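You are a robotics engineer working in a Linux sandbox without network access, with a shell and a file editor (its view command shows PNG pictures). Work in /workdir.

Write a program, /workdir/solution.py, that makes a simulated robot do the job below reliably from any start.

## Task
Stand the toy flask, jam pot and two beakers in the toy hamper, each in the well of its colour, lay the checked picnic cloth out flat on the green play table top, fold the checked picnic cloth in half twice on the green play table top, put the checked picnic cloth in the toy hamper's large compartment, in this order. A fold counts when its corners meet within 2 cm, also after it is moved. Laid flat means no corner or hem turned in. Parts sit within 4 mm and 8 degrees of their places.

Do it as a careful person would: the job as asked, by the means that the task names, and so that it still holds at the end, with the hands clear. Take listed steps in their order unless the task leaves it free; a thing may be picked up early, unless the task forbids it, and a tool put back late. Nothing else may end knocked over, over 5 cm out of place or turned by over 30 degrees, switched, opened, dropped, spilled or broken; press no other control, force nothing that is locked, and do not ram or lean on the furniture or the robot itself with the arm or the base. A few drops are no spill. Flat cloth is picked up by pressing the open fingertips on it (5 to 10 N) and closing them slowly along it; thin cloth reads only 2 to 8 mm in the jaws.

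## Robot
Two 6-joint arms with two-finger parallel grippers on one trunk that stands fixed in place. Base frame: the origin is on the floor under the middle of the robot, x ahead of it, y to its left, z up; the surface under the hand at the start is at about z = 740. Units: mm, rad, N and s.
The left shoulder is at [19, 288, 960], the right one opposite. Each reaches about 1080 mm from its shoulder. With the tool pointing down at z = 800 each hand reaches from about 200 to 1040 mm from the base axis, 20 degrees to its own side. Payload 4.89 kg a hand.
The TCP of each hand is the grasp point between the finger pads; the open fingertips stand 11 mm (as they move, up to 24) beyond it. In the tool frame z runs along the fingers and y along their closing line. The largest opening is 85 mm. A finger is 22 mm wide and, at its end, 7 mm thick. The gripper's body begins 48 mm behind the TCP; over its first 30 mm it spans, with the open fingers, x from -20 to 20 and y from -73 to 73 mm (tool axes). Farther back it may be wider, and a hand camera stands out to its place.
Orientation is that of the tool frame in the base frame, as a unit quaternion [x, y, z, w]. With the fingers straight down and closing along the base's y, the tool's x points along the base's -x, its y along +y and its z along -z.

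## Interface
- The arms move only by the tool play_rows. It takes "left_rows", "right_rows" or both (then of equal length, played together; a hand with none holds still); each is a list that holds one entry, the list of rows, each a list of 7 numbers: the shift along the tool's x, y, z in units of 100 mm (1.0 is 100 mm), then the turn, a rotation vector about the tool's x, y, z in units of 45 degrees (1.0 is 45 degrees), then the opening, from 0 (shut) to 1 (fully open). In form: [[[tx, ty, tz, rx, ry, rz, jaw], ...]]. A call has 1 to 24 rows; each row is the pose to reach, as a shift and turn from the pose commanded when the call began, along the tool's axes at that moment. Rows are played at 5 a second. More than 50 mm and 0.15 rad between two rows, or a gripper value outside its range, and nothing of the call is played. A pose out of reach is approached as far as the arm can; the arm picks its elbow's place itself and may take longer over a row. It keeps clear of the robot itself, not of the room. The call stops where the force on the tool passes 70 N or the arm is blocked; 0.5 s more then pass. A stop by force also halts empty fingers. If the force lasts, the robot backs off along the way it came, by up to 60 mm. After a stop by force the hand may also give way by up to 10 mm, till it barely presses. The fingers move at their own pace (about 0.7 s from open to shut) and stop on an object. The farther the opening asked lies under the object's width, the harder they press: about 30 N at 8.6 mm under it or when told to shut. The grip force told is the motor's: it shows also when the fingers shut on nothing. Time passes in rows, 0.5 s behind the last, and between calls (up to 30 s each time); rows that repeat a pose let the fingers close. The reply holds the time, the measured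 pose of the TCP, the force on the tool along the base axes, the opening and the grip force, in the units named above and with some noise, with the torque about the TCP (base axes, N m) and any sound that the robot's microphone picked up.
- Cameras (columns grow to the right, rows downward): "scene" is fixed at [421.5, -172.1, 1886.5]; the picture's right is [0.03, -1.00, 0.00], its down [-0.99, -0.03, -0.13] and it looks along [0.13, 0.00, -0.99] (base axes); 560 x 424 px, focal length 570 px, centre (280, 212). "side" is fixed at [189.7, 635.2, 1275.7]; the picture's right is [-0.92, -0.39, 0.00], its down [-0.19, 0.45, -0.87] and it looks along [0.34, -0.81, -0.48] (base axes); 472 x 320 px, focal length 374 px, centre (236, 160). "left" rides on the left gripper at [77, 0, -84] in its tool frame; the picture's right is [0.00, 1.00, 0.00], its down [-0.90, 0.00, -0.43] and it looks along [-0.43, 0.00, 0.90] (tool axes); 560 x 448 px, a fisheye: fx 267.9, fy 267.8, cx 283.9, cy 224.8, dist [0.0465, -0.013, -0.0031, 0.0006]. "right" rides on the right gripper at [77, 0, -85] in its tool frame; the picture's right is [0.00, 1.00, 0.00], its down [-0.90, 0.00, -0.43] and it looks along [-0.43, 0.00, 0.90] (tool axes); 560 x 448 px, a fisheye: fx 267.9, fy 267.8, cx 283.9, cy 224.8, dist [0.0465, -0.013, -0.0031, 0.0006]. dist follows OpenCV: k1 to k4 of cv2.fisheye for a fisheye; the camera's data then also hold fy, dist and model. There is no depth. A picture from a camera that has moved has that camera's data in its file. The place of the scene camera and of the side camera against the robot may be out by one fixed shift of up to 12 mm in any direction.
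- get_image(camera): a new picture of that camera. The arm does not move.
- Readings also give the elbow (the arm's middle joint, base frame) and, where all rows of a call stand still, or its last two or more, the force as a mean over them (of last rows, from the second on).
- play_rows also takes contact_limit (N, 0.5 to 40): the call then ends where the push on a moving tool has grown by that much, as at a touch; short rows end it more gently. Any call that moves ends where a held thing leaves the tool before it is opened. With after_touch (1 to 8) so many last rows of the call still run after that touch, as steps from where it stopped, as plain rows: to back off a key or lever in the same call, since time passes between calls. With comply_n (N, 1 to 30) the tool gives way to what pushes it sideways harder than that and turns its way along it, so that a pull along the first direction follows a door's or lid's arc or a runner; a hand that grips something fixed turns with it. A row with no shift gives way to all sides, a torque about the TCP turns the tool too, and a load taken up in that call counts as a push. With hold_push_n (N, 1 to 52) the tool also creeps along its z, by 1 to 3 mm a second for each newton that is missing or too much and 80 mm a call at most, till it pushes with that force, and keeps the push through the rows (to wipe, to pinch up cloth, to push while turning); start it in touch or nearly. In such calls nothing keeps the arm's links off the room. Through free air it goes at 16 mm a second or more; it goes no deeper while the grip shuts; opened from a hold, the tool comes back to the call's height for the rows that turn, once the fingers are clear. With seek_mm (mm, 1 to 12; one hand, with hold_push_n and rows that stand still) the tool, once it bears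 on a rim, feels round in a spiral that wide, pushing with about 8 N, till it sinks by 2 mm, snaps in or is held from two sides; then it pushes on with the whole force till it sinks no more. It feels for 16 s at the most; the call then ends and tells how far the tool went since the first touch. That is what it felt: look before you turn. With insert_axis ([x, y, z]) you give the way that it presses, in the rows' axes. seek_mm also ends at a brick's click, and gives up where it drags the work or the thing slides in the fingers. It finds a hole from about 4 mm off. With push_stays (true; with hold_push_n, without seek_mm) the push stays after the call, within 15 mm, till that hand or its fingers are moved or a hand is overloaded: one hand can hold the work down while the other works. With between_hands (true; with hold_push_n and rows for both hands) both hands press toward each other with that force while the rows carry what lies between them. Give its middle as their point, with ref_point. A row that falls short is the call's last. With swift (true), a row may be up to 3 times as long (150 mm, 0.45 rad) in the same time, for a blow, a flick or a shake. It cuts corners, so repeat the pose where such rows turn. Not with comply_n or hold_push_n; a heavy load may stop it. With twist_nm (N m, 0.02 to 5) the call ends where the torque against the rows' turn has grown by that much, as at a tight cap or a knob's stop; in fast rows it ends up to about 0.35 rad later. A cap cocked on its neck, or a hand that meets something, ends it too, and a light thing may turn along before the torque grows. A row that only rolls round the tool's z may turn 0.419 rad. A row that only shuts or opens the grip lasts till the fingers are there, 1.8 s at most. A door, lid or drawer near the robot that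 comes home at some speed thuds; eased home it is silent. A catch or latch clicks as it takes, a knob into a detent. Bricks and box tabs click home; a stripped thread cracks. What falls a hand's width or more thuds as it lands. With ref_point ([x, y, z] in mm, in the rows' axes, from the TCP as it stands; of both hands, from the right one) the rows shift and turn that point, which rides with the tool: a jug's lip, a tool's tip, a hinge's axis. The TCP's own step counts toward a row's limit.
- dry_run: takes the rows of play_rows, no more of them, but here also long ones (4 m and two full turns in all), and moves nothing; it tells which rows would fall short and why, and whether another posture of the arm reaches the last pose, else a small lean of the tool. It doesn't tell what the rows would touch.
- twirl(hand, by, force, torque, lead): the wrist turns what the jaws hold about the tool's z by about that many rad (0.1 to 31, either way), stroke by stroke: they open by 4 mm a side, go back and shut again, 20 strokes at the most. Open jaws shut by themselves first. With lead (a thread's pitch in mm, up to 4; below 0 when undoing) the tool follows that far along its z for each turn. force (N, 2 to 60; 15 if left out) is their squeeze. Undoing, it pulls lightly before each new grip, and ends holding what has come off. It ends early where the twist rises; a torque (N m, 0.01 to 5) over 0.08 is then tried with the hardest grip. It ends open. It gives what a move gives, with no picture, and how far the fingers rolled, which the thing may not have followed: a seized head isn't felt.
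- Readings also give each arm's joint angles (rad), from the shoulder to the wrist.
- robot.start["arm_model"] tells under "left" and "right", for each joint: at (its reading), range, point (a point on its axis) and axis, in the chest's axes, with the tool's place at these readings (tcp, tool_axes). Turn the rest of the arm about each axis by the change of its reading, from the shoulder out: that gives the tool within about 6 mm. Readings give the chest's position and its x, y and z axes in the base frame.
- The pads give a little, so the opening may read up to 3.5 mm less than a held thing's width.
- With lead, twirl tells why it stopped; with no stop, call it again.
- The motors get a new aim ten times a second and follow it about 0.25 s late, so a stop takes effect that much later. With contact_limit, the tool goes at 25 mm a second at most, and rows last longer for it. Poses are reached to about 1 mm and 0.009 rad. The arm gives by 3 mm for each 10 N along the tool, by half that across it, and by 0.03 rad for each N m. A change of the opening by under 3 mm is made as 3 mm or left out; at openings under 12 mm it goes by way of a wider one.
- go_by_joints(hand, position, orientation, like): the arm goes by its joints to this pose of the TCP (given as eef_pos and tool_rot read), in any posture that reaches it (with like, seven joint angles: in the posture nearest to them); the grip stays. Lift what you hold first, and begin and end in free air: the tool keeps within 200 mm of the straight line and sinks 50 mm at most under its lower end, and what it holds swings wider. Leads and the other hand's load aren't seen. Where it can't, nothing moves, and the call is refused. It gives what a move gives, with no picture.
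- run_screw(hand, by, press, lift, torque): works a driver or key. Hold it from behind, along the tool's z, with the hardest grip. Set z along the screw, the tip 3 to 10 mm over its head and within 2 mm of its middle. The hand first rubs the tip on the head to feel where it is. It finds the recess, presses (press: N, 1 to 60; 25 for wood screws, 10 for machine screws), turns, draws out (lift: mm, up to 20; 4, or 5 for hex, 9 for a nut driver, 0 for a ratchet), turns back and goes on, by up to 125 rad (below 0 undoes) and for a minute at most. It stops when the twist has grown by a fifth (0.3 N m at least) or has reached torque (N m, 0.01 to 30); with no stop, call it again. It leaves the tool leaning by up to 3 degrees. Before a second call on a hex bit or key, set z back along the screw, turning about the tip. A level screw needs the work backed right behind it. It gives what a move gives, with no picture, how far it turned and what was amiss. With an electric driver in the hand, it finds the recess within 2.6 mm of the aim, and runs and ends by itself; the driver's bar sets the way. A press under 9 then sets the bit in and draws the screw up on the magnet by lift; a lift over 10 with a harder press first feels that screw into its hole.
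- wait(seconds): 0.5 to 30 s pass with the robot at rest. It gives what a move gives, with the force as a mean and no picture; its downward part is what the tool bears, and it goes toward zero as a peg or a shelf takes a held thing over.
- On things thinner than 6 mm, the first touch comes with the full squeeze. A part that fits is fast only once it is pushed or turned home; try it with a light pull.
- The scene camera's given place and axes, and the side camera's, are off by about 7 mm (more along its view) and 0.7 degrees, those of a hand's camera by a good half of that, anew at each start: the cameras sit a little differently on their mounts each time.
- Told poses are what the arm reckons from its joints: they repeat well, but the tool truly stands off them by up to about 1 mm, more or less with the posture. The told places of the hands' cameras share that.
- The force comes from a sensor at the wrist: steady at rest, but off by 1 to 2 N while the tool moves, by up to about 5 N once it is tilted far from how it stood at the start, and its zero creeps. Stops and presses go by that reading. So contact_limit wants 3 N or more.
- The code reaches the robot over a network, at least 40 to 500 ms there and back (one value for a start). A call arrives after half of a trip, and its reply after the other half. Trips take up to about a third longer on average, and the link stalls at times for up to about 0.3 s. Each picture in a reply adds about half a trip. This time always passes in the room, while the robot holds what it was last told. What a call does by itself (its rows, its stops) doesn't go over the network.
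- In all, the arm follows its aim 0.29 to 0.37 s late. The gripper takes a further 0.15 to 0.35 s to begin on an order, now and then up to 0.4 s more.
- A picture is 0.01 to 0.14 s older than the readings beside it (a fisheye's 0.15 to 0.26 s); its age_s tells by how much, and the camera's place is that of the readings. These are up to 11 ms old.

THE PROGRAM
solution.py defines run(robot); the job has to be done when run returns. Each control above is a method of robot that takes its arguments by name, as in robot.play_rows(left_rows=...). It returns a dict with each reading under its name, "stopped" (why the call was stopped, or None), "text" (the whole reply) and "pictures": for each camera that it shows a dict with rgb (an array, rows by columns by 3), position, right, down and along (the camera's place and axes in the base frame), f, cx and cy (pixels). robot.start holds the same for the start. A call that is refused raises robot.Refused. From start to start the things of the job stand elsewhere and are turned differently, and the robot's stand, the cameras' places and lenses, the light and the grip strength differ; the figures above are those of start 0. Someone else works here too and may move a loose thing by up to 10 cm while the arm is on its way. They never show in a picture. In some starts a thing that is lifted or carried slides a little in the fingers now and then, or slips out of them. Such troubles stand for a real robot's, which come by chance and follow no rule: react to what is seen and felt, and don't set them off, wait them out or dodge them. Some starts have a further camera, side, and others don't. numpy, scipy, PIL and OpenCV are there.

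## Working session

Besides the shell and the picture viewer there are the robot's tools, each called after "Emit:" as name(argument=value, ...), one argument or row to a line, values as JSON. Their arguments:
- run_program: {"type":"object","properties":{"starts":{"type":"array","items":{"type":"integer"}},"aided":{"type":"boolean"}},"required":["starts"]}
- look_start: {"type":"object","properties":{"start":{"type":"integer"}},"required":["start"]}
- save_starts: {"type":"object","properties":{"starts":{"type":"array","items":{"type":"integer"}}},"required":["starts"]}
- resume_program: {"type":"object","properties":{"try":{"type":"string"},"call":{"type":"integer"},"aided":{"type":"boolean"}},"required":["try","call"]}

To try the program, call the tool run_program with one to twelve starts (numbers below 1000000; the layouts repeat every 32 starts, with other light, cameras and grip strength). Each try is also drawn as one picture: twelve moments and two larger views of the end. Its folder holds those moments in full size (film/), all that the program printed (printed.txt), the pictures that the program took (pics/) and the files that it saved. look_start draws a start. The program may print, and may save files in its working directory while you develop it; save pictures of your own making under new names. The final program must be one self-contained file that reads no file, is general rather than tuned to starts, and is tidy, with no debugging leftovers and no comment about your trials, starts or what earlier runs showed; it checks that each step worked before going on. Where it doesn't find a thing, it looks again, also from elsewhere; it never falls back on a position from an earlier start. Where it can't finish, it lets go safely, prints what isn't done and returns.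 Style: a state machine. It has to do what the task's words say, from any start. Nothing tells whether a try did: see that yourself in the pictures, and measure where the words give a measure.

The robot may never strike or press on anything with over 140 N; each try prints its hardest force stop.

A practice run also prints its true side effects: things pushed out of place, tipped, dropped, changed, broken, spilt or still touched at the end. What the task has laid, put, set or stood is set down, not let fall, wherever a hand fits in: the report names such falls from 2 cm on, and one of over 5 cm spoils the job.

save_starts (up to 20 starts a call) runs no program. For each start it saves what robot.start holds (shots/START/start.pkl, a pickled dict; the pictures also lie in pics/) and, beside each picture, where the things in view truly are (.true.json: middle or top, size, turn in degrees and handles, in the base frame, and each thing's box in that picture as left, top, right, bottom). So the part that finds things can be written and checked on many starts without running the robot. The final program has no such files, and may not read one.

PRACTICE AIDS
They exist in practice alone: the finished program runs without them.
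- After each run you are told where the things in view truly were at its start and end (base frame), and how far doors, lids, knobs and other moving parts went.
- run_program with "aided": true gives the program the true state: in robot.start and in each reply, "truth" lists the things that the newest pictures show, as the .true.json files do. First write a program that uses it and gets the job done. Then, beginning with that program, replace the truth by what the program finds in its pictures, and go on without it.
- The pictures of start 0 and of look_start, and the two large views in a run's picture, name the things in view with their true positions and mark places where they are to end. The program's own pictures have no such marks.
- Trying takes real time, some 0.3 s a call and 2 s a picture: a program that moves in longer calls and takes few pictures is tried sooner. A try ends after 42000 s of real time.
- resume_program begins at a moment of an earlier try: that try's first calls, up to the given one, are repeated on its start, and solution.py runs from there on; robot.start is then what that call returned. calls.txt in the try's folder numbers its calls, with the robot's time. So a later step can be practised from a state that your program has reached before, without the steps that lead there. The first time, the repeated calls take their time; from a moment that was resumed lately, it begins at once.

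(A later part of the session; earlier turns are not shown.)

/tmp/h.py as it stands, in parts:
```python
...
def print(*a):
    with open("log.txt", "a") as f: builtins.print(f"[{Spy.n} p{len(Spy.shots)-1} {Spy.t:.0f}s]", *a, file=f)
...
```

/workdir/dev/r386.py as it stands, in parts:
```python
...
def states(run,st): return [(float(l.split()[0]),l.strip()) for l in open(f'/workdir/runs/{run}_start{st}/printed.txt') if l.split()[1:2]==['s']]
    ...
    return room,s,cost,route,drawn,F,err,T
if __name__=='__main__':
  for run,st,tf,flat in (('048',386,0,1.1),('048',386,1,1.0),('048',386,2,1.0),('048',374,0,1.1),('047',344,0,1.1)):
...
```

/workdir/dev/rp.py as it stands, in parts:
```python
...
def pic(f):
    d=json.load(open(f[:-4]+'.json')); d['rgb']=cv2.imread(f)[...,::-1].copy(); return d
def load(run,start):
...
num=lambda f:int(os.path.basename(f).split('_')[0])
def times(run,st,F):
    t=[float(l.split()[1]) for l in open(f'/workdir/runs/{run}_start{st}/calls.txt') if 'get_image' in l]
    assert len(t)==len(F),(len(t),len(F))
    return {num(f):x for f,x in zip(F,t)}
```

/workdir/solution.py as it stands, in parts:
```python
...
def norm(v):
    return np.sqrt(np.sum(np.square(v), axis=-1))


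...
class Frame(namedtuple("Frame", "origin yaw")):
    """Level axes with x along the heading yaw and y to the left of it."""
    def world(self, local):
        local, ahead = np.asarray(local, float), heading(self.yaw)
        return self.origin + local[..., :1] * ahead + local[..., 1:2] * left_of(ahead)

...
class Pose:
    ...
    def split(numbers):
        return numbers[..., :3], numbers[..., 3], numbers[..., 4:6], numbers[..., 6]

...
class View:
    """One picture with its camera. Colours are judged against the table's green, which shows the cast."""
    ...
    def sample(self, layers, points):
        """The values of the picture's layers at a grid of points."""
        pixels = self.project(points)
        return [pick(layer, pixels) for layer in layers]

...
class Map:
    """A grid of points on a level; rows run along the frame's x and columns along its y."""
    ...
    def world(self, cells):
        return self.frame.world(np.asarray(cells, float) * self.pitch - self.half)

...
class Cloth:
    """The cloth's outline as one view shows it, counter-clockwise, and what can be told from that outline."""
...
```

Emit:
run_program(
  starts=[392,395,398,399,401,403,404,407,410,412,413,418],
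)

```text
start 392: the program ran to its end; ended at 1867 s after 707 calls; force stops 0; side effects: none; picture: runs/049_start392/film.png
truly, at the start (base frame, mm): toy flask middle [542.0, -133.0, 781.0], turned 133.0 degrees; toy beaker middle [696.0, -130.0, 765.0], turned -95.0 degrees; toy beaker middle [792.0, -93.0, 765.0], turned -42.0 degrees; toy jam pot middle [466.0, -136.0, 764.0], turned -172.0 degrees; checked picnic cloth middle [669.0, -260.0, 764.0], its own corners [[584.0, -264.0, 741.0], [601.0, -171.0, 741.0], [624.0, -217.0, 782.0], [762.0, -369.0, 743.0]], 22% lying open; green play table top top [675.0, -185.0, 740.0], turned 90.0 degrees; toy hamper's large compartment top [631.0, 83.0, 744.0], turned 90.0 degrees; toy hamper middle [600.0, 83.0, 755.0], turned -90.0 degrees
truly, at the end (base frame, mm): toy flask middle [504.0, 155.0, 785.0], turned 135.0 degrees; toy beaker middle [502.0, 106.0, 769.0], turned -98.0 degrees; toy beaker middle [503.0, 58.0, 769.0], turned -39.0 degrees; toy jam pot middle [503.0, 11.0, 768.0], turned -175.0 degrees; checked picnic cloth middle [626.0, 93.0, 747.0], its own corners [[694.0, 165.0, 745.0], [695.0, 160.0, 745.0], [699.0, 160.0, 748.0], [696.0, 158.0, 753.0]], 25% lying open; green play table top top [675.0, -185.0, 740.0], turned 90.0 degrees; toy hamper's large compartment top [632.0, 83.0, 744.0], turned 90.0 degrees; small yellow t-shirt middle [527.0, 570.0, 762.0], its own corners (two of the hem, then the upper outer ends) [[476.0, 547.0, 743.0], [531.0, 576.0, 742.0], [559.0, 508.0, 741.0], [483.0, 685.0, 741.0]], the middle of its top edge [572.0, 605.0, 742.0], 22% lying open; toy hamper middle [600.0, 83.0, 755.0], turned -90.0 degrees
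    0 s  find the table and the hamper
   17 s  stand the toys in their wells
   21 s  stand the toys in their wells
   38 s  stand the toys in their wells
   54 s  stand the toys in their wells
   69 s  stand the toys in their wells
   85 s  stand the toys in their wells
   89 s  lay the cloth out flat
  130 s  lay the cloth out flat
  169 s  smooth the cloth
  185 s  smooth the cloth
  200 s  smooth the cloth
  216 s  turn a corner of the cloth out
  230 s  lay the cloth out flat
  278 s  turn a corner of the cloth out
  295 s  fold the cloth in half
  328 s  lay the cloth out flat
  372 s  lay the cloth out flat
  420 s  lay the cloth out flat
  476 s  lay the cloth out flat
  534 s  lay the cloth out flat
  586 s  turn a corner of the cloth out
  599 s  draw the cloth square
  614 s  fold the cloth in half
  650 s  lay the cloth out flat
  690 s  lay the cloth out flat
  750 s  lay the cloth out flat
  805 s  lay the cloth out flat
  869 s  lay the cloth out flat
  928 s  lay the cloth out flat
  978 s  smooth the cloth
  994 s  smooth the cloth
 1008 s  smooth the cloth
 1022 s  smooth the cloth
 1036 s  smooth the cloth
 1052 s  smooth the cloth
 1066 s  turn a corner of the cloth out
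 1080 s  turn a corner of the cloth out
 1094 s  lay the cloth out flat
 1144 s  smooth the cloth
 1158 s  smooth the cloth
 1174 s  turn a corner of the cloth out
 1188 s  draw the cloth square
 1201 s  fold the cloth in half
 1236 s  slide the folded cloth to the table's edge
 1261 s  slide the folded cloth to the table's edge
 1279 s  fold the cloth in half again
 1336 s  slide the folded cloth to the table's edge
 1350 s  slide the folded cloth to the table's edge
 1361 s  put the cloth in the hamper
 1404 s  make sure that the hamper is packed
 1413 s  lay the cloth out flat
 1462 s  lay the cloth out flat
 1504 s  lay the cloth out flat
 1569 s  lay the cloth out flat
 1624 s  turn a corner of the cloth out
 1638 s  smooth the cloth
 1653 s  fold the cloth in half
 1689 s  slide the folded cloth to the table's edge
 1714 s  slide the folded cloth to the table's edge
 1732 s  fold the cloth in half again
 1789 s  slide the folded cloth to the table's edge
 1803 s  slide the folded cloth to the table's edge
 1814 s  put the cloth in the hamper
 1856 s  make sure that the hamper is packed

start 395: the program ran to its end; ended at 750 s after 305 calls; force stops 0; side effects: none; picture: runs/049_start395/film.png
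truly, at the start (base frame, mm): toy flask middle [632.0, -155.0, 781.0], turned -144.0 degrees; toy beaker middle [881.0, -129.0, 765.0], turned -85.0 degrees; toy beaker middle [718.0, -128.0, 765.0], turned 165.0 degrees; toy jam pot middle [817.0, -110.0, 764.0], turned 1.0 degrees; checked picnic cloth middle [807.0, -374.0, 758.0], its own corners [[722.0, -391.0, 741.0], [724.0, -297.0, 741.0], [780.0, -345.0, 744.0], [939.0, -458.0, 741.0]], 26% lying open; green play table top top [825.0, -235.0, 740.0], turned 90.0 degrees; toy hamper's large compartment top [781.0, 33.0, 744.0], turned 90.0 degrees; toy hamper middle [750.0, 33.0, 755.0], turned -90.0 degrees
truly, at the end (base frame, mm): toy flask middle [653.0, 105.0, 785.0], turned -148.0 degrees; toy beaker middle [653.0, 57.0, 769.0], turned -84.0 degrees; toy beaker middle [652.0, 9.0, 769.0], turned 163.0 degrees; toy jam pot middle [652.0, -39.0, 768.0], turned -23.0 degrees; checked picnic cloth middle [777.0, 30.0, 747.0], its own corners [[846.0, -41.0, 748.0], [840.0, -39.0, 752.0], [844.0, -47.0, 748.0], [846.0, -41.0, 747.0]], 26% lying open; green play table top top [825.0, -235.0, 740.0], turned 90.0 degrees; toy hamper's large compartment top [781.0, 33.0, 744.0], turned 90.0 degrees; small yellow t-shirt middle [676.0, 520.0, 762.0], its own corners (two of the hem, then the upper outer ends) [[626.0, 497.0, 743.0], [681.0, 526.0, 742.0], [709.0, 458.0, 741.0], [633.0, 635.0, 741.0]], the middle of its top edge [722.0, 555.0, 742.0], 22% lying open
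    0 s  find the table and the hamper
   15 s  stand the toys in their wells
   19 s  stand the toys in their wells
   36 s  stand the toys in their wells
   52 s  stand the toys in their wells
   67 s  stand the toys in their wells
   81 s  stand the toys in their wells
   85 s  lay the cloth out flat
  141 s  lay the cloth out flat
While trying to lay the cloth out flat: stopped in row 9 (left hand): the held thing left the tool; the commanded pose is now the measured one
  188 s  lay the cloth out flat
  227 s  lay the cloth out flat
  272 s  lay the cloth out flat
While trying to lay the cloth out flat: the pinch missed the cloth
  304 s  lay the cloth out flat
  359 s  lay the cloth out flat
  422 s  lay the cloth out flat
  463 s  smooth the cloth
  476 s  smooth the cloth
  494 s  turn a corner of the cloth out
  508 s  turn a corner of the cloth out
  521 s  draw the cloth square
  536 s  fold the cloth in half
  572 s  slide the folded cloth to the table's edge
  601 s  slide the folded cloth to the table's edge
  617 s  fold the cloth in half again
  674 s  slide the folded cloth to the table's edge
  687 s  slide the folded cloth to the table's edge
  698 s  put the cloth in the hamper
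  740 s  make sure that the hamper is packed

start 398: the program ran to its end; ended at 588 s after 236 calls; force stops 0; side effects: none; picture: runs/049_start398/film.png
truly, at the start (base frame, mm): toy flask middle [778.0, -351.0, 781.0], turned -124.0 degrees; toy beaker middle [708.0, -382.0, 765.0], turned 151.0 degrees; toy beaker middle [571.0, -341.0, 765.0], turned -112.0 degrees; toy jam pot middle [662.0, -319.0, 764.0], turned -85.0 degrees; checked picnic cloth middle [654.0, -569.0, 761.0], its own corners [[583.0, -607.0, 741.0], [551.0, -518.0, 741.0], [624.0, -523.0, 744.0], [755.0, -648.0, 743.0]], 27% lying open; green play table top top [725.0, -435.0, 740.0], turned 90.0 degrees; toy hamper's large compartment top [682.0, -167.0, 744.0], turned 90.0 degrees; toy hamper middle [650.0, -167.0, 755.0], turned -90.0 degrees
truly, at the end (base frame, mm): toy flask middle [550.0, -88.0, 785.0], turned -118.0 degrees; toy beaker middle [552.0, -137.0, 769.0], turned 145.0 degrees; toy beaker middle [552.0, -185.0, 769.0], turned -111.0 degrees; toy jam pot middle [553.0, -233.0, 768.0], turned -84.0 degrees; checked picnic cloth middle [674.0, -164.0, 746.0], its own corners [[744.0, -237.0, 745.0], [747.0, -235.0, 745.0], [744.0, -233.0, 746.0], [742.0, -231.0, 747.0]], 27% lying open; green play table top top [725.0, -435.0, 740.0], turned 90.0 degrees; toy hamper's large compartment top [681.0, -158.0, 744.0], turned 91.0 degrees; small yellow t-shirt middle [577.0, 320.0, 762.0], its own corners (two of the hem, then the upper outer ends) [[526.0, 297.0, 743.0], [581.0, 326.0, 742.0], [609.0, 258.0, 741.0], [533.0, 435.0, 741.0]], the middle of its top edge [622.0, 355.0, 742.0], 22% lying open; toy hamper middle [649.0,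 -159.0, 755.0], turned -89.0 degrees; folded teal t-shirt middle [550.0, 726.0, 771.0], turned -89.0 degrees; folded purple t-shirt middle [560.0, 730.0, 750.0], turned -91.0 degrees
    0 s  find the table and the hamper
   17 s  stand the toys in their wells
   21 s  stand the toys in their wells
   39 s  stand the toys in their wells
   55 s  stand the toys in their wells
   71 s  stand the toys in their wells
   87 s  stand the toys in their wells
   91 s  lay the cloth out flat
  135 s  lay the cloth out flat
  201 s  lay the cloth out flat
  252 s  smooth the cloth
  270 s  smooth the cloth
  287 s  smooth the cloth
  308 s  smooth the cloth
  324 s  turn a corner of the cloth out
  338 s  draw the cloth square
  355 s  fold the cloth in half
  393 s  slide the folded cloth to the table's edge
  430 s  slide the folded cloth to the table's edge
  453 s  fold the cloth in half again
  519 s  slide the folded cloth to the table's edge
  530 s  put the cloth in the hamper
  578 s  make sure that the hamper is packed

start 399: the program ran to its end; ended at 5681 s after 1882 calls; force stops 0; side effects: none; picture: runs/049_start399/film.png
truly, at the start (base frame, mm): toy flask middle [779.0, -179.0, 781.0], turned 133.0 degrees; toy beaker middle [973.0, -121.0, 765.0], turned 107.0 degrees; toy beaker middle [943.0, -181.0, 765.0], turned -150.0 degrees; toy jam pot middle [870.0, -194.0, 764.0], turned -39.0 degrees; checked picnic cloth middle [833.0, -321.0, 759.0], its own corners [[747.0, -332.0, 741.0], [777.0, -233.0, 741.0], [808.0, -249.0, 763.0], [948.0, -388.0, 743.0]], 30% lying open; green play table top top [925.0, -235.0, 740.0], turned 90.0 degrees; toy hamper's large compartment top [881.0, 33.0, 744.0], turned 90.0 degrees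; toy hamper middle [850.0, 33.0, 755.0], turned -90.0 degrees
truly, at the end (base frame, mm): toy flask middle [752.0, 105.0, 785.0], turned 136.0 degrees; toy beaker middle [752.0, 57.0, 769.0], turned 156.0 degrees; toy beaker middle [752.0, 9.0, 769.0], turned -97.0 degrees; toy jam pot middle [753.0, -38.0, 768.0], turned -33.0 degrees; checked picnic cloth middle [820.0, -267.0, 751.0], its own corners [[889.0, -395.0, 754.0], [912.0, -324.0, 754.0], [709.0, -185.0, 741.0], [799.0, -311.0, 745.0]], 34% lying open; green play table top top [925.0, -235.0, 740.0], turned 90.0 degrees; toy hamper's large compartment top [881.0, 33.0, 744.0], turned 90.0 degrees; small yellow t-shirt middle [777.0, 520.0, 762.0], its own corners (two of the hem, then the upper outer ends) [[726.0, 497.0, 743.0], [781.0, 526.0, 742.0], [809.0, 458.0, 741.0], [733.0, 635.0, 741.0]], the middle of its top edge [822.0, 555.0, 742.0], 22% lying open
92 s  lay the cloth out flat
 3828 s  smooth the cloth
 3847 s  lay the cloth out flat
 3899 s  smooth the cloth
 3922 s  smooth the cloth
 3939 s  turn a corner of the cloth out
 3953 s  smooth the cloth
 3968 s  smooth the cloth
 3985 s  turn a corner of the cloth out
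 4000 s  lay the cloth out flat
 4037 s  smooth the cloth
 4056 s  smooth the cloth
 4074 s  turn a corner of the cloth out
 4088 s  turn a corner of the cloth out
 4103 s  lay the cloth out flat
 4147 s  smooth the cloth
 4162 s  turn a corner of the cloth out
 4176 s  smooth the cloth
 4194 s  smooth the cloth
 4212 s  smooth the cloth
 4230 s  turn a corner of the cloth out
 4245 s  lay the cloth out flat
 4289 s  turn a corner of the cloth out
 4303 s  smooth the cloth
 4320 s  turn a corner of the cloth out
 4334 s  lay the cloth out flat
 4378 s  lay the cloth out flat
 4439 s  smooth the cloth
 4462 s  smooth the cloth
 4484 s  smooth the cloth
 4484 s  lay the cloth out flat
 4524 s  smooth the cloth
 4542 s  smooth the cloth
 4564 s  smooth the cloth
 4578 s  smooth the cloth
 4597 s  smooth the cloth
 4616 s  turn a corner of the cloth out
 4629 s  turn a corner of the cloth out
 4643 s  smooth the cloth
 4643 s  smooth the cloth
 4643 s  lay the cloth out flat
 4686 s  smooth the cloth
 4708 s  smooth the cloth
 4730 s  smooth the cloth
 4750 s  turn a corner of the cloth out
 4764 s  lay the cloth out flat
 4803 s  smooth the cloth
 4818 s  smooth the cloth
 4837 s  smooth the cloth
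 4854 s  smooth the cloth
 4873 s  smooth the cloth
 4895 s  smooth the cloth
 4914 s  smooth the cloth
 4928 s  turn a corner of the cloth out
 4941 s  turn a corner of the cloth out
 4956 s  lay the cloth out flat
 4996 s  smooth the cloth
 5014 s  smooth the cloth
 5032 s  smooth the cloth
 5052 s  smooth the cloth
 5069 s  smooth the cloth
 5084 s  turn a corner of the cloth out
 5098 s  smooth the cloth
 5117 s  turn a corner of the cloth out
 5131 s  lay the cloth out flat
 5169 s  smooth the cloth
 5188 s  smooth the cloth
 5203 s  smooth the cloth
 5219 s  turn a corner of the cloth out
 5234 s  turn a corner of the cloth out
 5247 s  lay the cloth out flat
 5287 s  lay the cloth out flat
 5343 s  lay the cloth out flat
 5388 s  lay the cloth out flat
 5441 s  lay the cloth out flat
 5504 s  lay the cloth out flat
 5565 s  lay the cloth out flat
 5620 s  lay the cloth out flat
Not done: lay the cloth out flat; fold the cloth in half; fold the cloth in half again; put the cloth in the hamper.

start 401: the program ran to its end; ended at 949 s after 365 calls; force stops 0; side effects: none; picture: runs/049_start401/film.png
truly, at the start (base frame, mm): toy flask middle [893.0, -162.0, 781.0], turned 123.0 degrees; toy beaker middle [553.0, -128.0, 765.0], turned -50.0 degrees; toy beaker middle [616.0, -81.0, 765.0], turned -13.0 degrees; toy jam pot middle [694.0, -79.0, 764.0], turned -37.0 degrees; checked picnic cloth middle [657.0, -249.0, 758.0], its own corners [[582.0, -268.0, 741.0], [584.0, -177.0, 741.0], [626.0, -191.0, 743.0], [692.0, -345.0, 741.0]], 22% lying open; green play table top top [775.0, -185.0, 740.0], turned 90.0 degrees; toy hamper's large compartment top [731.0, 83.0, 744.0], turned 90.0 degrees; toy hamper middle [700.0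, 83.0, 755.0], turned -90.0 degrees
truly, at the end (base frame, mm): toy flask middle [603.0, 154.0, 785.0], turned 127.0 degrees; toy beaker middle [602.0, 106.0, 769.0], turned -48.0 degrees; toy beaker middle [603.0, 58.0, 769.0], turned -12.0 degrees; toy jam pot middle [603.0, 10.0, 768.0], turned -33.0 degrees; checked picnic cloth middle [732.0, 75.0, 747.0], its own corners [[793.0, 3.0, 755.0], [799.0, 3.0, 747.0], [798.0, 5.0, 748.0], [800.0, 3.0, 752.0]], 27% lying open; green play table top top [775.0, -185.0, 740.0], turned 90.0 degrees; toy hamper's large compartment top [731.0, 83.0, 744.0], turned 90.0 degrees; small yellow t-shirt middle [627.0, 570.0, 762.0], its own corners (two of the hem, then the upper outer ends) [[576.0, 547.0, 743.0], [631.0, 576.0, 742.0], [659.0, 508.0, 741.0], [583.0, 685.0, 741.0]], the middle of its top edge [672.0, 605.0, 742.0], 22% lying open
    0 s  find the table and the hamper
   17 s  stand the toys in their wells
   21 s  stand the toys in their wells
   40 s  stand the toys in their wells
   56 s  stand the toys in their wells
   73 s  stand the toys in their wells
   89 s  stand the toys in their wells
   93 s  lay the cloth out flat
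  140 s  lay the cloth out flat
  194 s  lay the cloth out flat
  263 s  lay the cloth out flat
  316 s  lay the cloth out flat
  358 s  lay the cloth out flat
  415 s  lay the cloth out flat
  467 s  lay the cloth out flat
  524 s  smooth the cloth
  541 s  smooth the cloth
  559 s  smooth the cloth
  576 s  smooth the cloth
  593 s  turn a corner of the cloth out
  608 s  turn a corner of the cloth out
  622 s  lay the cloth out flat
  666 s  smooth the cloth
  683 s  turn a corner of the cloth out
  700 s  turn a corner of the cloth out
  715 s  turn a corner of the cloth out
  729 s  fold the cloth in half
  766 s  slide the folded cloth to the table's edge
  792 s  slide the folded cloth to the table's edge
  809 s  fold the cloth in half again
  869 s  slide the folded cloth to the table's edge
  882 s  slide the folded cloth to the table's edge
  894 s  put the cloth in the hamper
  939 s  make sure that the hamper is packed

start 403: the program ran to its end; ended at 644 s after 251 calls; force stops 0; side effects: none; picture: runs/049_start403/film.png
truly, at the start (base frame, mm): toy flask middle [603.0, -118.0, 781.0], turned -15.0 degrees; toy beaker middle [531.0, -63.0, 765.0], turned 80.0 degrees; toy beaker middle [816.0, -54.0, 765.0], turned 59.0 degrees; toy jam pot middle [475.0, -126.0, 764.0], turned -61.0 degrees; checked picnic cloth middle [593.0, -274.0, 763.0], its own corners [[509.0, -271.0, 741.0], [526.0, -186.0, 741.0], [553.0, -246.0, 785.0], [686.0, -385.0, 741.0]], 25% lying open; green play table top top [675.0, -185.0, 740.0], turned 90.0 degrees; toy hamper's large compartment top [631.0, 83.0, 744.0], turned 90.0 degrees; toy hamper middle [600.0, 83.0, 755.0], turned -90.0 degrees
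truly, at the end (base frame, mm): toy flask middle [503.0, 156.0, 785.0], turned -11.0 degrees; toy beaker middle [503.0, 107.0, 769.0], turned 75.0 degrees; toy beaker middle [503.0, 59.0, 769.0], turned 54.0 degrees; toy jam pot middle [503.0, 12.0, 768.0], turned -63.0 degrees; checked picnic cloth middle [627.0, 90.0, 747.0], its own corners [[701.0, 155.0, 749.0], [703.0, 151.0, 748.0], [700.0, 154.0, 745.0], [700.0, 152.0, 750.0]], 26% lying open; green play table top top [675.0, -185.0, 740.0], turned 90.0 degrees; toy hamper's large compartment top [631.0, 83.0, 744.0], turned 90.0 degrees; small yellow t-shirt middle [526.0, 570.0, 762.0], its own corners (two of the hem, then the upper outer ends) [[476.0, 547.0, 743.0], [531.0, 576.0, 742.0], [559.0, 508.0, 741.0], [483.0, 685.0, 741.0]], the middle of its top edge [572.0, 605.0, 742.0], 22% lying open; toy hamper middle [600.0, 83.0, 755.0], turned -90.0 degrees
    0 s  find the table and the hamper
   16 s  stand the toys in their wells
   20 s  stand the toys in their wells
   36 s  stand the toys in their wells
   51 s  stand the toys in their wells
   65 s  stand the toys in their wells
   82 s  stand the toys in their wells
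   85 s  lay the cloth out flat
  153 s  lay the cloth out flat
  210 s  lay the cloth out flat
  256 s  lay the cloth out flat
  308 s  lay the cloth out flat
While trying to lay the cloth out flat: there is no free way for the hands
  326 s  lay the cloth out flat
  389 s  smooth the cloth
  405 s  turn a corner of the cloth out
  419 s  draw the cloth square
  432 s  fold the cloth in half
  468 s  slide the folded cloth to the table's edge
  491 s  slide the folded cloth to the table's edge
  507 s  fold the cloth in half again
  565 s  slide the folded cloth to the table's edge
  579 s  slide the folded cloth to the table's edge
  590 s  put the cloth in the hamper
  634 s  make sure that the hamper is packed

start 404: the program ran to its end; ended at 591 s after 232 calls; force stops 0; side effects: none; picture: runs/049_start404/film.png
truly, at the start (base frame, mm): toy flask middle [853.0, -128.0, 781.0], turned -115.0 degrees; toy beaker middle [651.0, -120.0, 765.0], turned -17.0 degrees; toy beaker middle [762.0, -111.0, 765.0], turned -35.0 degrees; toy jam pot middle [933.0, -57.0, 764.0], turned -91.0 degrees; checked picnic cloth middle [688.0, -284.0, 764.0], its own corners [[614.0, -299.0, 741.0], [612.0, -212.0, 741.0], [645.0, -242.0, 747.0], [797.0, -363.0, 746.0]], 19% lying open; green play table top top [825.0, -185.0, 740.0], turned 90.0 degrees; toy hamper's large compartment top [781.0, 83.0, 744.0], turned 90.0 degrees; toy hamper middle [750.0, 83.0, 755.0], turned -90.0 degrees
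truly, at the end (base frame, mm): toy flask middle [653.0, 153.0, 785.0], turned -117.0 degrees; toy beaker middle [653.0, 106.0, 769.0], turned -13.0 degrees; toy beaker middle [652.0, 58.0, 769.0], turned -39.0 degrees; toy jam pot middle [652.0, 10.0, 768.0], turned -25.0 degrees; checked picnic cloth middle [775.0, 81.0, 747.0], its own corners [[835.0, 5.0, 754.0], [841.0, 6.0, 745.0], [841.0, 7.0, 746.0], [842.0, 8.0, 747.0]], 25% lying open; green play table top top [825.0, -185.0, 740.0], turned 90.0 degrees; toy hamper's large compartment top [781.0, 82.0, 744.0], turned 90.0 degrees; small yellow t-shirt middle [677.0, 570.0, 762.0], its own corners (two of the hem, then the upper outer ends) [[626.0, 547.0, 743.0], [681.0, 576.0, 742.0], [709.0, 508.0, 741.0], [633.0, 685.0, 741.0]], the middle of its top edge [722.0, 605.0, 742.0], 22% lying open
    0 s  find the table and the hamper
   17 s  stand the toys in their wells
   21 s  stand the toys in their wells
   40 s  stand the toys in their wells
   63 s  stand the toys in their wells
   80 s  stand the toys in their wells
   98 s  stand the toys in their wells
  102 s  lay the cloth out flat
  149 s  lay the cloth out flat
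  192 s  lay the cloth out flat
  253 s  smooth the cloth
  272 s  smooth the cloth
  290 s  smooth the cloth
  306 s  lay the cloth out flat
  348 s  turn a corner of the cloth out
  363 s  fold the cloth in half
  399 s  slide the folded cloth to the table's edge
  426 s  slide the folded cloth to the table's edge
  443 s  fold the cloth in half again
  506 s  slide the folded cloth to the table's edge
  521 s  slide the folded cloth to the table's edge
  533 s  put the cloth in the hamper
  581 s  make sure that the hamper is packed

start 407: the program ran to its end; ended at 651 s after 270 calls; force stops 0; side effects: none; picture: runs/049_start407/film.png
truly, at the start (base frame, mm): toy flask middle [546.0, -156.0, 781.0], turned 142.0 degrees; toy beaker middle [751.0, -181.0, 765.0], turned -17.0 degrees; toy beaker middle [864.0, -109.0, 765.0], turned -2.0 degrees; toy jam pot middle [684.0, -117.0, 764.0], turned 145.0 degrees; checked picnic cloth middle [688.0, -318.0, 761.0], its own corners [[623.0, -337.0, 741.0], [631.0, -237.0, 741.0], [657.0, -265.0, 742.0], [741.0, -420.0, 741.0]], 20% lying open; green play table top top [725.0, -235.0, 740.0], turned 90.0 degrees; toy hamper's large compartment top [681.0, 33.0, 744.0], turned 90.0 degrees; toy hamper middle [650.0, 33.0, 755.0], turned -90.0 degrees
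truly, at the end (base frame, mm): toy flask middle [553.0, 106.0, 785.0], turned 146.0 degrees; toy beaker middle [553.0, 56.0, 769.0], turned -14.0 degrees; toy beaker middle [553.0, 9.0, 769.0], turned -3.0 degrees; toy jam pot middle [554.0, -40.0, 768.0], turned 150.0 degrees; checked picnic cloth middle [677.0, 36.0, 746.0], its own corners [[745.0, -39.0, 745.0], [740.0, -36.0, 752.0], [746.0, -35.0, 752.0], [747.0, -31.0, 745.0]], 26% lying open; green play table top top [725.0, -235.0, 740.0], turned 90.0 degrees; toy hamper's large compartment top [682.0, 33.0, 744.0], turned 90.0 degrees; small yellow t-shirt middle [576.0, 520.0, 762.0], its own corners (two of the hem, then the upper outer ends) [[526.0, 497.0, 743.0], [581.0, 526.0, 742.0], [609.0, 458.0, 741.0], [533.0, 635.0, 741.0]], the middle of its top edge [622.0, 555.0, 742.0], 22% lying open
    0 s  find the table and the hamper
   16 s  stand the toys in their wells
   20 s  stand the toys in their wells
   38 s  stand the toys in their wells
   58 s  stand the toys in their wells
   75 s  stand the toys in their wells
   92 s  stand the toys in their wells
   96 s  lay the cloth out flat
  137 s  lay the cloth out flat
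  208 s  smooth the cloth
  224 s  smooth the cloth
  244 s  smooth the cloth
  258 s  smooth the cloth
  277 s  smooth the cloth
  291 s  smooth the cloth
  306 s  turn a corner of the cloth out
  320 s  lay the cloth out flat
  365 s  smooth the cloth
  380 s  smooth the cloth
  396 s  turn a corner of the cloth out
  410 s  turn a corner of the cloth out
  424 s  draw the cloth square
  438 s  fold the cloth in half
  474 s  slide the folded cloth to the table's edge
  497 s  slide the folded cloth to the table's edge
  514 s  fold the cloth in half again
  572 s  slide the folded cloth to the table's edge
  586 s  slide the folded cloth to the table's edge
  598 s  put the cloth in the hamper
  641 s  make sure that the hamper is packed

start 410: the program ran to its end; ended at 1182 s after 436 calls; force stops 0; side effects: none; picture: runs/049_start410/film.png
truly, at the start (base frame, mm): toy flask middle [526.0, -120.0, 781.0], turned 11.0 degrees; toy beaker middle [728.0, -176.0, 765.0], turned -130.0 degrees; toy beaker middle [619.0, -171.0, 765.0], turned 177.0 degrees; toy jam pot middle [847.0, -215.0, 764.0], turned -25.0 degrees; checked picnic cloth middle [635.0, -362.0, 759.0], its own corners [[553.0, -402.0, 741.0], [530.0, -311.0, 741.0], [643.0, -267.0, 751.0], [711.0, -439.0, 743.0]], 30% lying open; green play table top top [725.0, -235.0, 740.0], turned 90.0 degrees; toy hamper's large compartment top [681.0, 33.0, 744.0], turned 90.0 degrees; toy hamper middle [650.0, 33.0, 755.0], turned -90.0 degrees
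truly, at the end (base frame, mm): toy flask middle [553.0, 106.0, 785.0], turned 10.0 degrees; toy beaker middle [553.0, 57.0, 769.0], turned -124.0 degrees; toy beaker middle [553.0, 9.0, 769.0], turned 174.0 degrees; toy jam pot middle [554.0, -39.0, 768.0], turned -31.0 degrees; checked picnic cloth middle [679.0, 31.0, 747.0], its own corners [[750.0, -35.0, 746.0], [749.0, -38.0, 746.0], [743.0, -42.0, 747.0], [748.0, -35.0, 752.0]], 27% lying open; green play table top top [725.0, -235.0, 740.0], turned 90.0 degrees; toy hamper's large compartment top [682.0, 33.0, 744.0], turned 90.0 degrees; small yellow t-shirt middle [576.0, 520.0, 762.0], its own corners (two of the hem, then the upper outer ends) [[526.0, 497.0, 743.0], [581.0, 526.0, 742.0], [609.0, 458.0, 741.0], [533.0, 635.0, 741.0]], the middle of its top edge [622.0, 555.0, 742.0], 22% lying open
    0 s  find the table and the hamper
   17 s  stand the toys in their wells
   21 s  stand the toys in their wells
   40 s  stand the toys in their wells
   59 s  stand the toys in their wells
   80 s  stand the toys in their wells
   98 s  stand the toys in their wells
  102 s  lay the cloth out flat
  149 s  lay the cloth out flat
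  205 s  lay the cloth out flat
  268 s  smooth the cloth
  284 s  smooth the cloth
  300 s  smooth the cloth
  317 s  smooth the cloth
  332 s  smooth the cloth
  348 s  turn a corner of the cloth out
  364 s  lay the cloth out flat
  424 s  smooth the cloth
  444 s  smooth the cloth
  463 s  smooth the cloth
  478 s  turn a corner of the cloth out
  492 s  turn a corner of the cloth out
  508 s  lay the cloth out flat
While trying to lay the cloth out flat: stopped in row 3 (left hand): the held thing left the tool; the commanded pose is now the measured one
  543 s  smooth the cloth
  560 s  smooth the cloth
  576 s  smooth the cloth
  592 s  lay the cloth out flat
  640 s  smooth the cloth
  659 s  smooth the cloth
  675 s  smooth the cloth
  694 s  smooth the cloth
  710 s  smooth the cloth
  725 s  smooth the cloth
  740 s  lay the cloth out flat
  800 s  smooth the cloth
  816 s  smooth the cloth
  831 s  smooth the cloth
  846 s  smooth the cloth
  862 s  turn a corner of the cloth out
  876 s  lay the cloth out flat
  919 s  smooth the cloth
  938 s  smooth the cloth
  953 s  fold the cloth in half
  991 s  slide the folded cloth to the table's edge
 1017 s  slide the folded cloth to the table's edge
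 1037 s  fold the cloth in half again
 1099 s  slide the folded cloth to the table's edge
 1113 s  slide the folded cloth to the table's edge
 1125 s  put the cloth in the hamper
 1171 s  make sure that the hamper is packed

start 412: the program ran to its end; ended at 3192 s after 1095 calls; force stops 0; side effects: none; picture: runs/049_start412/film.png
truly, at the start (base frame, mm): toy flask middle [389.0, -100.0, 781.0], turned 3.0 degrees; toy beaker middle [649.0, -70.0, 765.0], turned 30.0 degrees; toy beaker middle [652.0, -158.0, 765.0], turned -75.0 degrees; toy jam pot middle [561.0, -93.0, 764.0], turned -145.0 degrees; checked picnic cloth middle [541.0, -323.0, 760.0], its own corners [[472.0, -339.0, 741.0], [469.0, -250.0, 741.0], [511.0, -282.0, 745.0], [604.0, -422.0, 741.0]], 22% lying open; green play table top top [575.0, -185.0, 740.0], turned 90.0 degrees; toy hamper's large compartment top [531.0, 83.0, 744.0], turned 90.0 degrees; toy hamper middle [500.0, 83.0, 755.0], turned -90.0 degrees
truly, at the end (base frame, mm): toy flask middle [402.0, 155.0, 785.0], turned 3.0 degrees; toy beaker middle [402.0, 106.0, 769.0], turned 32.0 degrees; toy beaker middle [403.0, 58.0, 769.0], turned -78.0 degrees; toy jam pot middle [402.0, 11.0, 768.0], turned -145.0 degrees; checked picnic cloth middle [532.0, 82.0, 747.0], its own corners [[593.0, 156.0, 755.0], [593.0, 162.0, 746.0], [595.0, 162.0, 747.0], [597.0, 155.0, 751.0]], 26% lying open; green play table top top [575.0, -185.0, 740.0], turned 90.0 degrees; toy hamper's large compartment top [531.0, 83.0, 744.0], turned 90.0 degrees; small yellow t-shirt middle [426.0, 570.0, 762.0], its own corners (two of the hem, then the upper outer ends) [[376.0, 547.0, 743.0], [431.0,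 576.0, 742.0], [459.0, 508.0, 741.0], [383.0, 685.0, 741.0]], the middle of its top edge [472.0, 605.0, 742.0], 22% lying open; toy hamper middle [500.0, 83.0, 755.0], turned -90.0 degrees
s  make sure that the hamper is packed
 1225 s  lay the cloth out flat
While trying to lay the cloth out flat: the cloth has been moved
 1238 s  lay the cloth out flat
 1290 s  lay the cloth out flat
 1336 s  lay the cloth out flat
 1384 s  lay the cloth out flat
 1432 s  lay the cloth out flat
 1488 s  lay the cloth out flat
 1554 s  lay the cloth out flat
 1611 s  lay the cloth out flat
 1673 s  smooth the cloth
 1689 s  lay the cloth out flat
 1735 s  lay the cloth out flat
 1783 s  smooth the cloth
 1802 s  smooth the cloth
 1819 s  smooth the cloth
 1833 s  smooth the cloth
 1849 s  smooth the cloth
 1863 s  smooth the cloth
 1879 s  turn a corner of the cloth out
 1894 s  turn a corner of the cloth out
 1912 s  lay the cloth out flat
While trying to lay the cloth out flat: there is no free way for the hands
 1932 s  lay the cloth out flat
 1999 s  smooth the cloth
 2015 s  smooth the cloth
 2033 s  smooth the cloth
 2049 s  smooth the cloth
 2064 s  smooth the cloth
 2082 s  smooth the cloth
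 2097 s  turn a corner of the cloth out
 2112 s  turn a corner of the cloth out
 2126 s  lay the cloth out flat
 2170 s  turn a corner of the cloth out
 2185 s  smooth the cloth
 2200 s  turn a corner of the cloth out
 2215 s  fold the cloth in half
 2256 s  slide the folded cloth to the table's edge
 2283 s  slide the folded cloth to the table's edge
 2303 s  fold the cloth in half again
 2366 s  lay the cloth out flat
 2414 s  lay the cloth out flat
 2457 s  lay the cloth out flat
 2519 s  smooth the cloth
 2535 s  smooth the cloth
 2551 s  smooth the cloth
 2567 s  smooth the cloth
 2583 s  smooth the cloth
 2598 s  turn a corner of the cloth out
 2616 s  turn a corner of the cloth out
 2631 s  lay the cloth out flat
 2676 s  smooth the cloth
 2692 s  smooth the cloth
 2706 s  smooth the cloth
 2722 s  lay the cloth out flat
 2776 s  smooth the cloth
 2795 s  smooth the cloth
 2810 s  turn a corner of the cloth out
 2825 s  lay the cloth out flat
 2875 s  smooth the cloth
 2892 s  turn a corner of the cloth out
 2907 s  smooth the cloth
 2923 s  turn a corner of the cloth out
 2940 s  draw the cloth square
 2955 s  fold the cloth in half
 3000 s  slide the folded cloth to the table's edge
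 3027 s  slide the folded cloth to the table's edge
 3044 s  fold the cloth in half again
 3107 s  slide the folded cloth to the table's edge
 3123 s  slide the folded cloth to the table's edge
 3135 s  put the cloth in the hamper
 3181 s  make sure that the hamper is packed

start 413: the program ran to its end; ended at 580 s after 229 calls; force stops 0; side effects: none; picture: runs/049_start413/film.png
truly, at the start (base frame, mm): toy flask middle [630.0, -83.0, 781.0], turned 74.0 degrees; toy beaker middle [765.0, -136.0, 765.0], turned 29.0 degrees; toy beaker middle [571.0, -138.0, 765.0], turned -180.0 degrees; toy jam pot middle [743.0, -68.0, 764.0], turned -100.0 degrees; checked picnic cloth middle [650.0, -357.0, 759.0], its own corners [[578.0, -335.0, 741.0], [618.0, -241.0, 741.0], [629.0, -280.0, 771.0], [712.0, -484.0, 744.0]], 21% lying open; green play table top top [775.0, -185.0, 740.0], turned 90.0 degrees; toy hamper's large compartment top [731.0, 83.0, 744.0], turned 90.0 degrees; toy hamper middle [700.0, 83.0, 755.0], turned -90.0 degrees
truly, at the end (base frame, mm): toy flask middle [603.0, 156.0, 785.0], turned 77.0 degrees; toy beaker middle [603.0, 107.0, 769.0], turned 29.0 degrees; toy beaker middle [603.0, 59.0, 769.0], turned -176.0 degrees; toy jam pot middle [603.0, 12.0, 768.0], turned -94.0 degrees; checked picnic cloth middle [728.0, 85.0, 747.0], its own corners [[800.0, 18.0, 746.0], [799.0, 18.0, 745.0], [794.0, 9.0, 745.0], [798.0, 20.0, 747.0]], 26% lying open; green play table top top [775.0, -185.0, 740.0], turned 90.0 degrees; toy hamper's large compartment top [731.0, 83.0, 744.0], turned 90.0 degrees; small yellow t-shirt middle [626.0, 570.0, 762.0], its own corners (two of the hem, then the upper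 outer ends) [[576.0, 547.0, 743.0], [631.0, 576.0, 742.0], [659.0, 508.0, 741.0], [583.0, 685.0, 741.0]], the middle of its top edge [672.0, 605.0, 742.0], 22% lying open
    0 s  find the table and the hamper
   17 s  stand the toys in their wells
   22 s  stand the toys in their wells
   40 s  stand the toys in their wells
   58 s  stand the toys in their wells
   76 s  stand the toys in their wells
   94 s  stand the toys in their wells
   98 s  lay the cloth out flat
  157 s  lay the cloth out flat
  211 s  smooth the cloth
  230 s  smooth the cloth
  246 s  turn a corner of the cloth out
  261 s  turn a corner of the cloth out
  276 s  lay the cloth out flat
  331 s  smooth the cloth
  349 s  fold the cloth in half
  389 s  slide the folded cloth to the table's edge
  415 s  slide the folded cloth to the table's edge
  434 s  fold the cloth in half again
  496 s  slide the folded cloth to the table's edge
  511 s  slide the folded cloth to the table's edge
  523 s  put the cloth in the hamper
  569 s  make sure that the hamper is packed

start 418: the program ran to its end; ended at 1108 s after 374 calls; force stops 0; side effects: none; picture: runs/049_start418/film.png
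truly, at the start (base frame, mm): toy flask middle [683.0, -126.0, 781.0], turned 132.0 degrees; toy beaker middle [592.0, -89.0, 765.0], turned 163.0 degrees; toy beaker middle [381.0, -66.0, 765.0], turned 7.0 degrees; toy jam pot middle [479.0, -95.0, 764.0], turned 16.0 degrees; checked picnic cloth middle [496.0, -244.0, 761.0], its own corners [[431.0, -256.0, 741.0], [406.0, -186.0, 741.0], [459.0, -204.0, 774.0], [534.0, -340.0, 741.0]], 20% lying open; green play table top top [575.0, -185.0, 740.0], turned 90.0 degrees; toy hamper's large compartment top [531.0, 83.0, 744.0], turned 90.0 degrees; toy hamper middle [500.0, 83.0, 755.0], turned -90.0 degrees
truly, at the end (base frame, mm): toy flask middle [403.0, 155.0, 785.0], turned 129.0 degrees; toy beaker middle [403.0, 108.0, 769.0], turned 164.0 degrees; toy beaker middle [403.0, 59.0, 769.0], turned 3.0 degrees; toy jam pot middle [403.0, 11.0, 768.0], turned 11.0 degrees; checked picnic cloth middle [535.0, 89.0, 747.0], its own corners [[596.0, 170.0, 745.0], [600.0, 163.0, 748.0], [596.0, 162.0, 750.0], [593.0, 171.0, 745.0]], 26% lying open; green play table top top [575.0, -185.0, 740.0], turned 90.0 degrees; toy hamper's large compartment top [531.0, 83.0, 744.0], turned 90.0 degrees; small yellow t-shirt middle [426.0, 570.0, 762.0], its own corners (two of the hem, then the upper outer ends) [[376.0, 547.0, 743.0], [431.0, 576.0, 742.0], [459.0, 508.0, 741.0], [383.0, 685.0, 741.0]], the middle of its top edge [472.0, 605.0, 742.0], 22% lying open; toy hamper middle [500.0, 83.0, 755.0], turned -90.0 degrees
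    0 s  find the table and the hamper
   19 s  stand the toys in their wells
   24 s  stand the toys in their wells
   47 s  stand the toys in their wells
   73 s  stand the toys in their wells
   94 s  stand the toys in their wells
  115 s  stand the toys in their wells
  120 s  lay the cloth out flat
  171 s  lay the cloth out flat
  250 s  lay the cloth out flat
  318 s  smooth the cloth
  335 s  turn a corner of the cloth out
  352 s  fold the cloth in half
  396 s  slide the folded cloth to the table's edge
  424 s  slide the folded cloth to the table's edge
  445 s  fold the cloth in half again
  514 s  lay the cloth out flat
  561 s  lay the cloth out flat
  608 s  lay the cloth out flat
  661 s  lay the cloth out flat
  719 s  lay the cloth out flat
  778 s  smooth the cloth
  798 s  smooth the cloth
  815 s  smooth the cloth
  833 s  smooth the cloth
  850 s  fold the cloth in half
  899 s  slide the folded cloth to the table's edge
  926 s  slide the folded cloth to the table's edge
  948 s  fold the cloth in half again
 1017 s  slide the folded cloth to the table's edge
 1033 s  slide the folded cloth to the table's edge
 1047 s  put the cloth in the hamper
 1096 s  make sure that the hamper is packed
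```

```bash
cd /workdir/dev; cat > fin.py <<'E'
exec(open('r386.py').read().split("if __name__")[0])
C={392:[[694,165,745],[695,160,745],[699,160,748],[696,158,753]],395:[[846,-41,748],[840,-39,752],[844,-47,748],[846,-41,747]],398:[[744,-237,745],[747,-235,745],[744,-233,746],[742,-231,747]],401:[[793,3,755],[799,3,747],[798,5,748],[800,3,752]],403:[[701,155,749],[703,151,748],[700,154,745],[700,152,750]],404:[[835,5,754],[841,6,745],[841,7,746],[842,8,747]],407:[[745,-39,745],[740,-36,752],[746,-35,752],[747,-31,745]],410:[[750,-35,746],[749,-38,746],[743,-42,747],[748,-35,752]],412:[[593,156,755],[593,162,746],[595,162,747],[597,155,751]],413:[[800,18,746],[799,18,745],[794,9,745],[798,20,747]],418:[[596,170,745],[600,163,748],[596,162,750],[593,171,745]]}
Y={392:((600,83,0),[504,155,502,106,503,58,503,11]),395:((750,33,0),[653,105,653,57,652,9,652,-39]),398:((649,-159,1),[550,-88,552,-137,552,-185,553,-233]),401:((700,83,0),[603,154,602,106,603,58,603,10]),403:((600,83,0),[503,156,503,107,503,59,503,12]),404:((750,82,0),[653,153,653,106,652,58,652,10]),407:((650,33,0),[553,106,553,56,553,9,554,-40]),410:((650,33,0),[553,106,553,57,553,9,554,-39]),412:((500,83,0),[402,155,402,106,403,58,402,11]),413:((700,83,0),[603,156,603,107,603,59,603,12]),418:((500,83,0),[403,155,403,108,403,59,403,11])}
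tiles=[]
for st,c in C.items():
    c=np.array(c,float); (hx,hy,a),t=Y[st]; w=Frame(np.array([hx,hy],float),np.radians(a)).world([(-97,y) for y in (72,24,-24,-72)])
    print(st,'corners %.1f'%norm(c[:,None]-c).max(),'toys %.1f'%norm(np.reshape(t,(4,2))-w).max())
    F,err,room=load('049',st); T=times('049',st,F); S=states('049',st)
    i=max(k for k,(t,l) in enumerate(S) if l.endswith('fold the cloth in half')); j=max(k for k,(t,l) in enumerate(S) if 'again' in l)
    col=[]
    for k,half in ((i,195),(i+1,195),(j+1,110)):
        f=[f for f in F if T[num(f)]<=S[k][0]+.6][-1 if k==i else -2]; v=View(pic(f),err); cl=Cloth(v,room.table,room.hamper)
        g=Map(Frame(cl.centre,0.),(half,half),half/135.,742); col.append(v.sample([v.rgb],g.points)[0][::-1,::-1,::-1].astype(np.uint8)[:270,:270])
    v=View(pic(F[-2]),err); g=Map(Frame(np.array([hx,hy],float),0.),(160,160),160/135.,755); col.append(v.sample([v.rgb],g.points)[0][::-1,::-1,::-1].astype(np.uint8)[:270,:270])
    col=np.ascontiguousarray(np.vstack(col)); cv2.putText(col,str(st),(4,18),0,.6,(0,0,0),2); tiles.append(col)
cv2.imwrite('m.png',np.hstack(tiles[:6])); cv2.imwrite('m2.png',np.hstack(tiles[6:]))
E
python3 fin.py; cd ../runs; for d in 049_*; do echo "$d: $(grep -h While $d/printed.txt | sed 's/While trying to //' | cut -c1-90 | sort | uniq -c | tr '\n' '|')"; done; cmp ../solution.py 049_start418/solution.py && echo "solution.py is the tested file"
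```

```text
392 corners 10.8 toys 1.4
395 corners 9.8 toys 1.0
398 corners 6.7 toys 1.0
401 corners 10.0 toys 1.4
403 corners 5.4 toys 1.0
404 corners 10.9 toys 1.0
407 corners 11.1 toys 1.4
410 corners 9.9 toys 1.0
412 corners 10.8 toys 1.4
413 corners 11.9 toys 1.0
418 corners 11.0 toys 1.0
049_start392: 
049_start395:       1 lay the cloth out flat: stopped in row 9 (left hand): the held thing left the tool; the co|      1 lay the cloth out flat: the pinch missed the cloth|
049_start398: 
049_start399:       1 lay the cloth out flat: the left hand fell short of its pose|
049_start401: 
049_start403:       1 lay the cloth out flat: there is no free way for the hands|
049_start404: 
049_start407: 
049_start410:       1 lay the cloth out flat: stopped in row 3 (left hand): the held thing left the tool; the co|
049_start412:       1 lay the cloth out flat: the cloth has been moved|      1 lay the cloth out flat: there is no free way for the hands|
049_start413: 
049_start418: 
solution.py is the tested file
```

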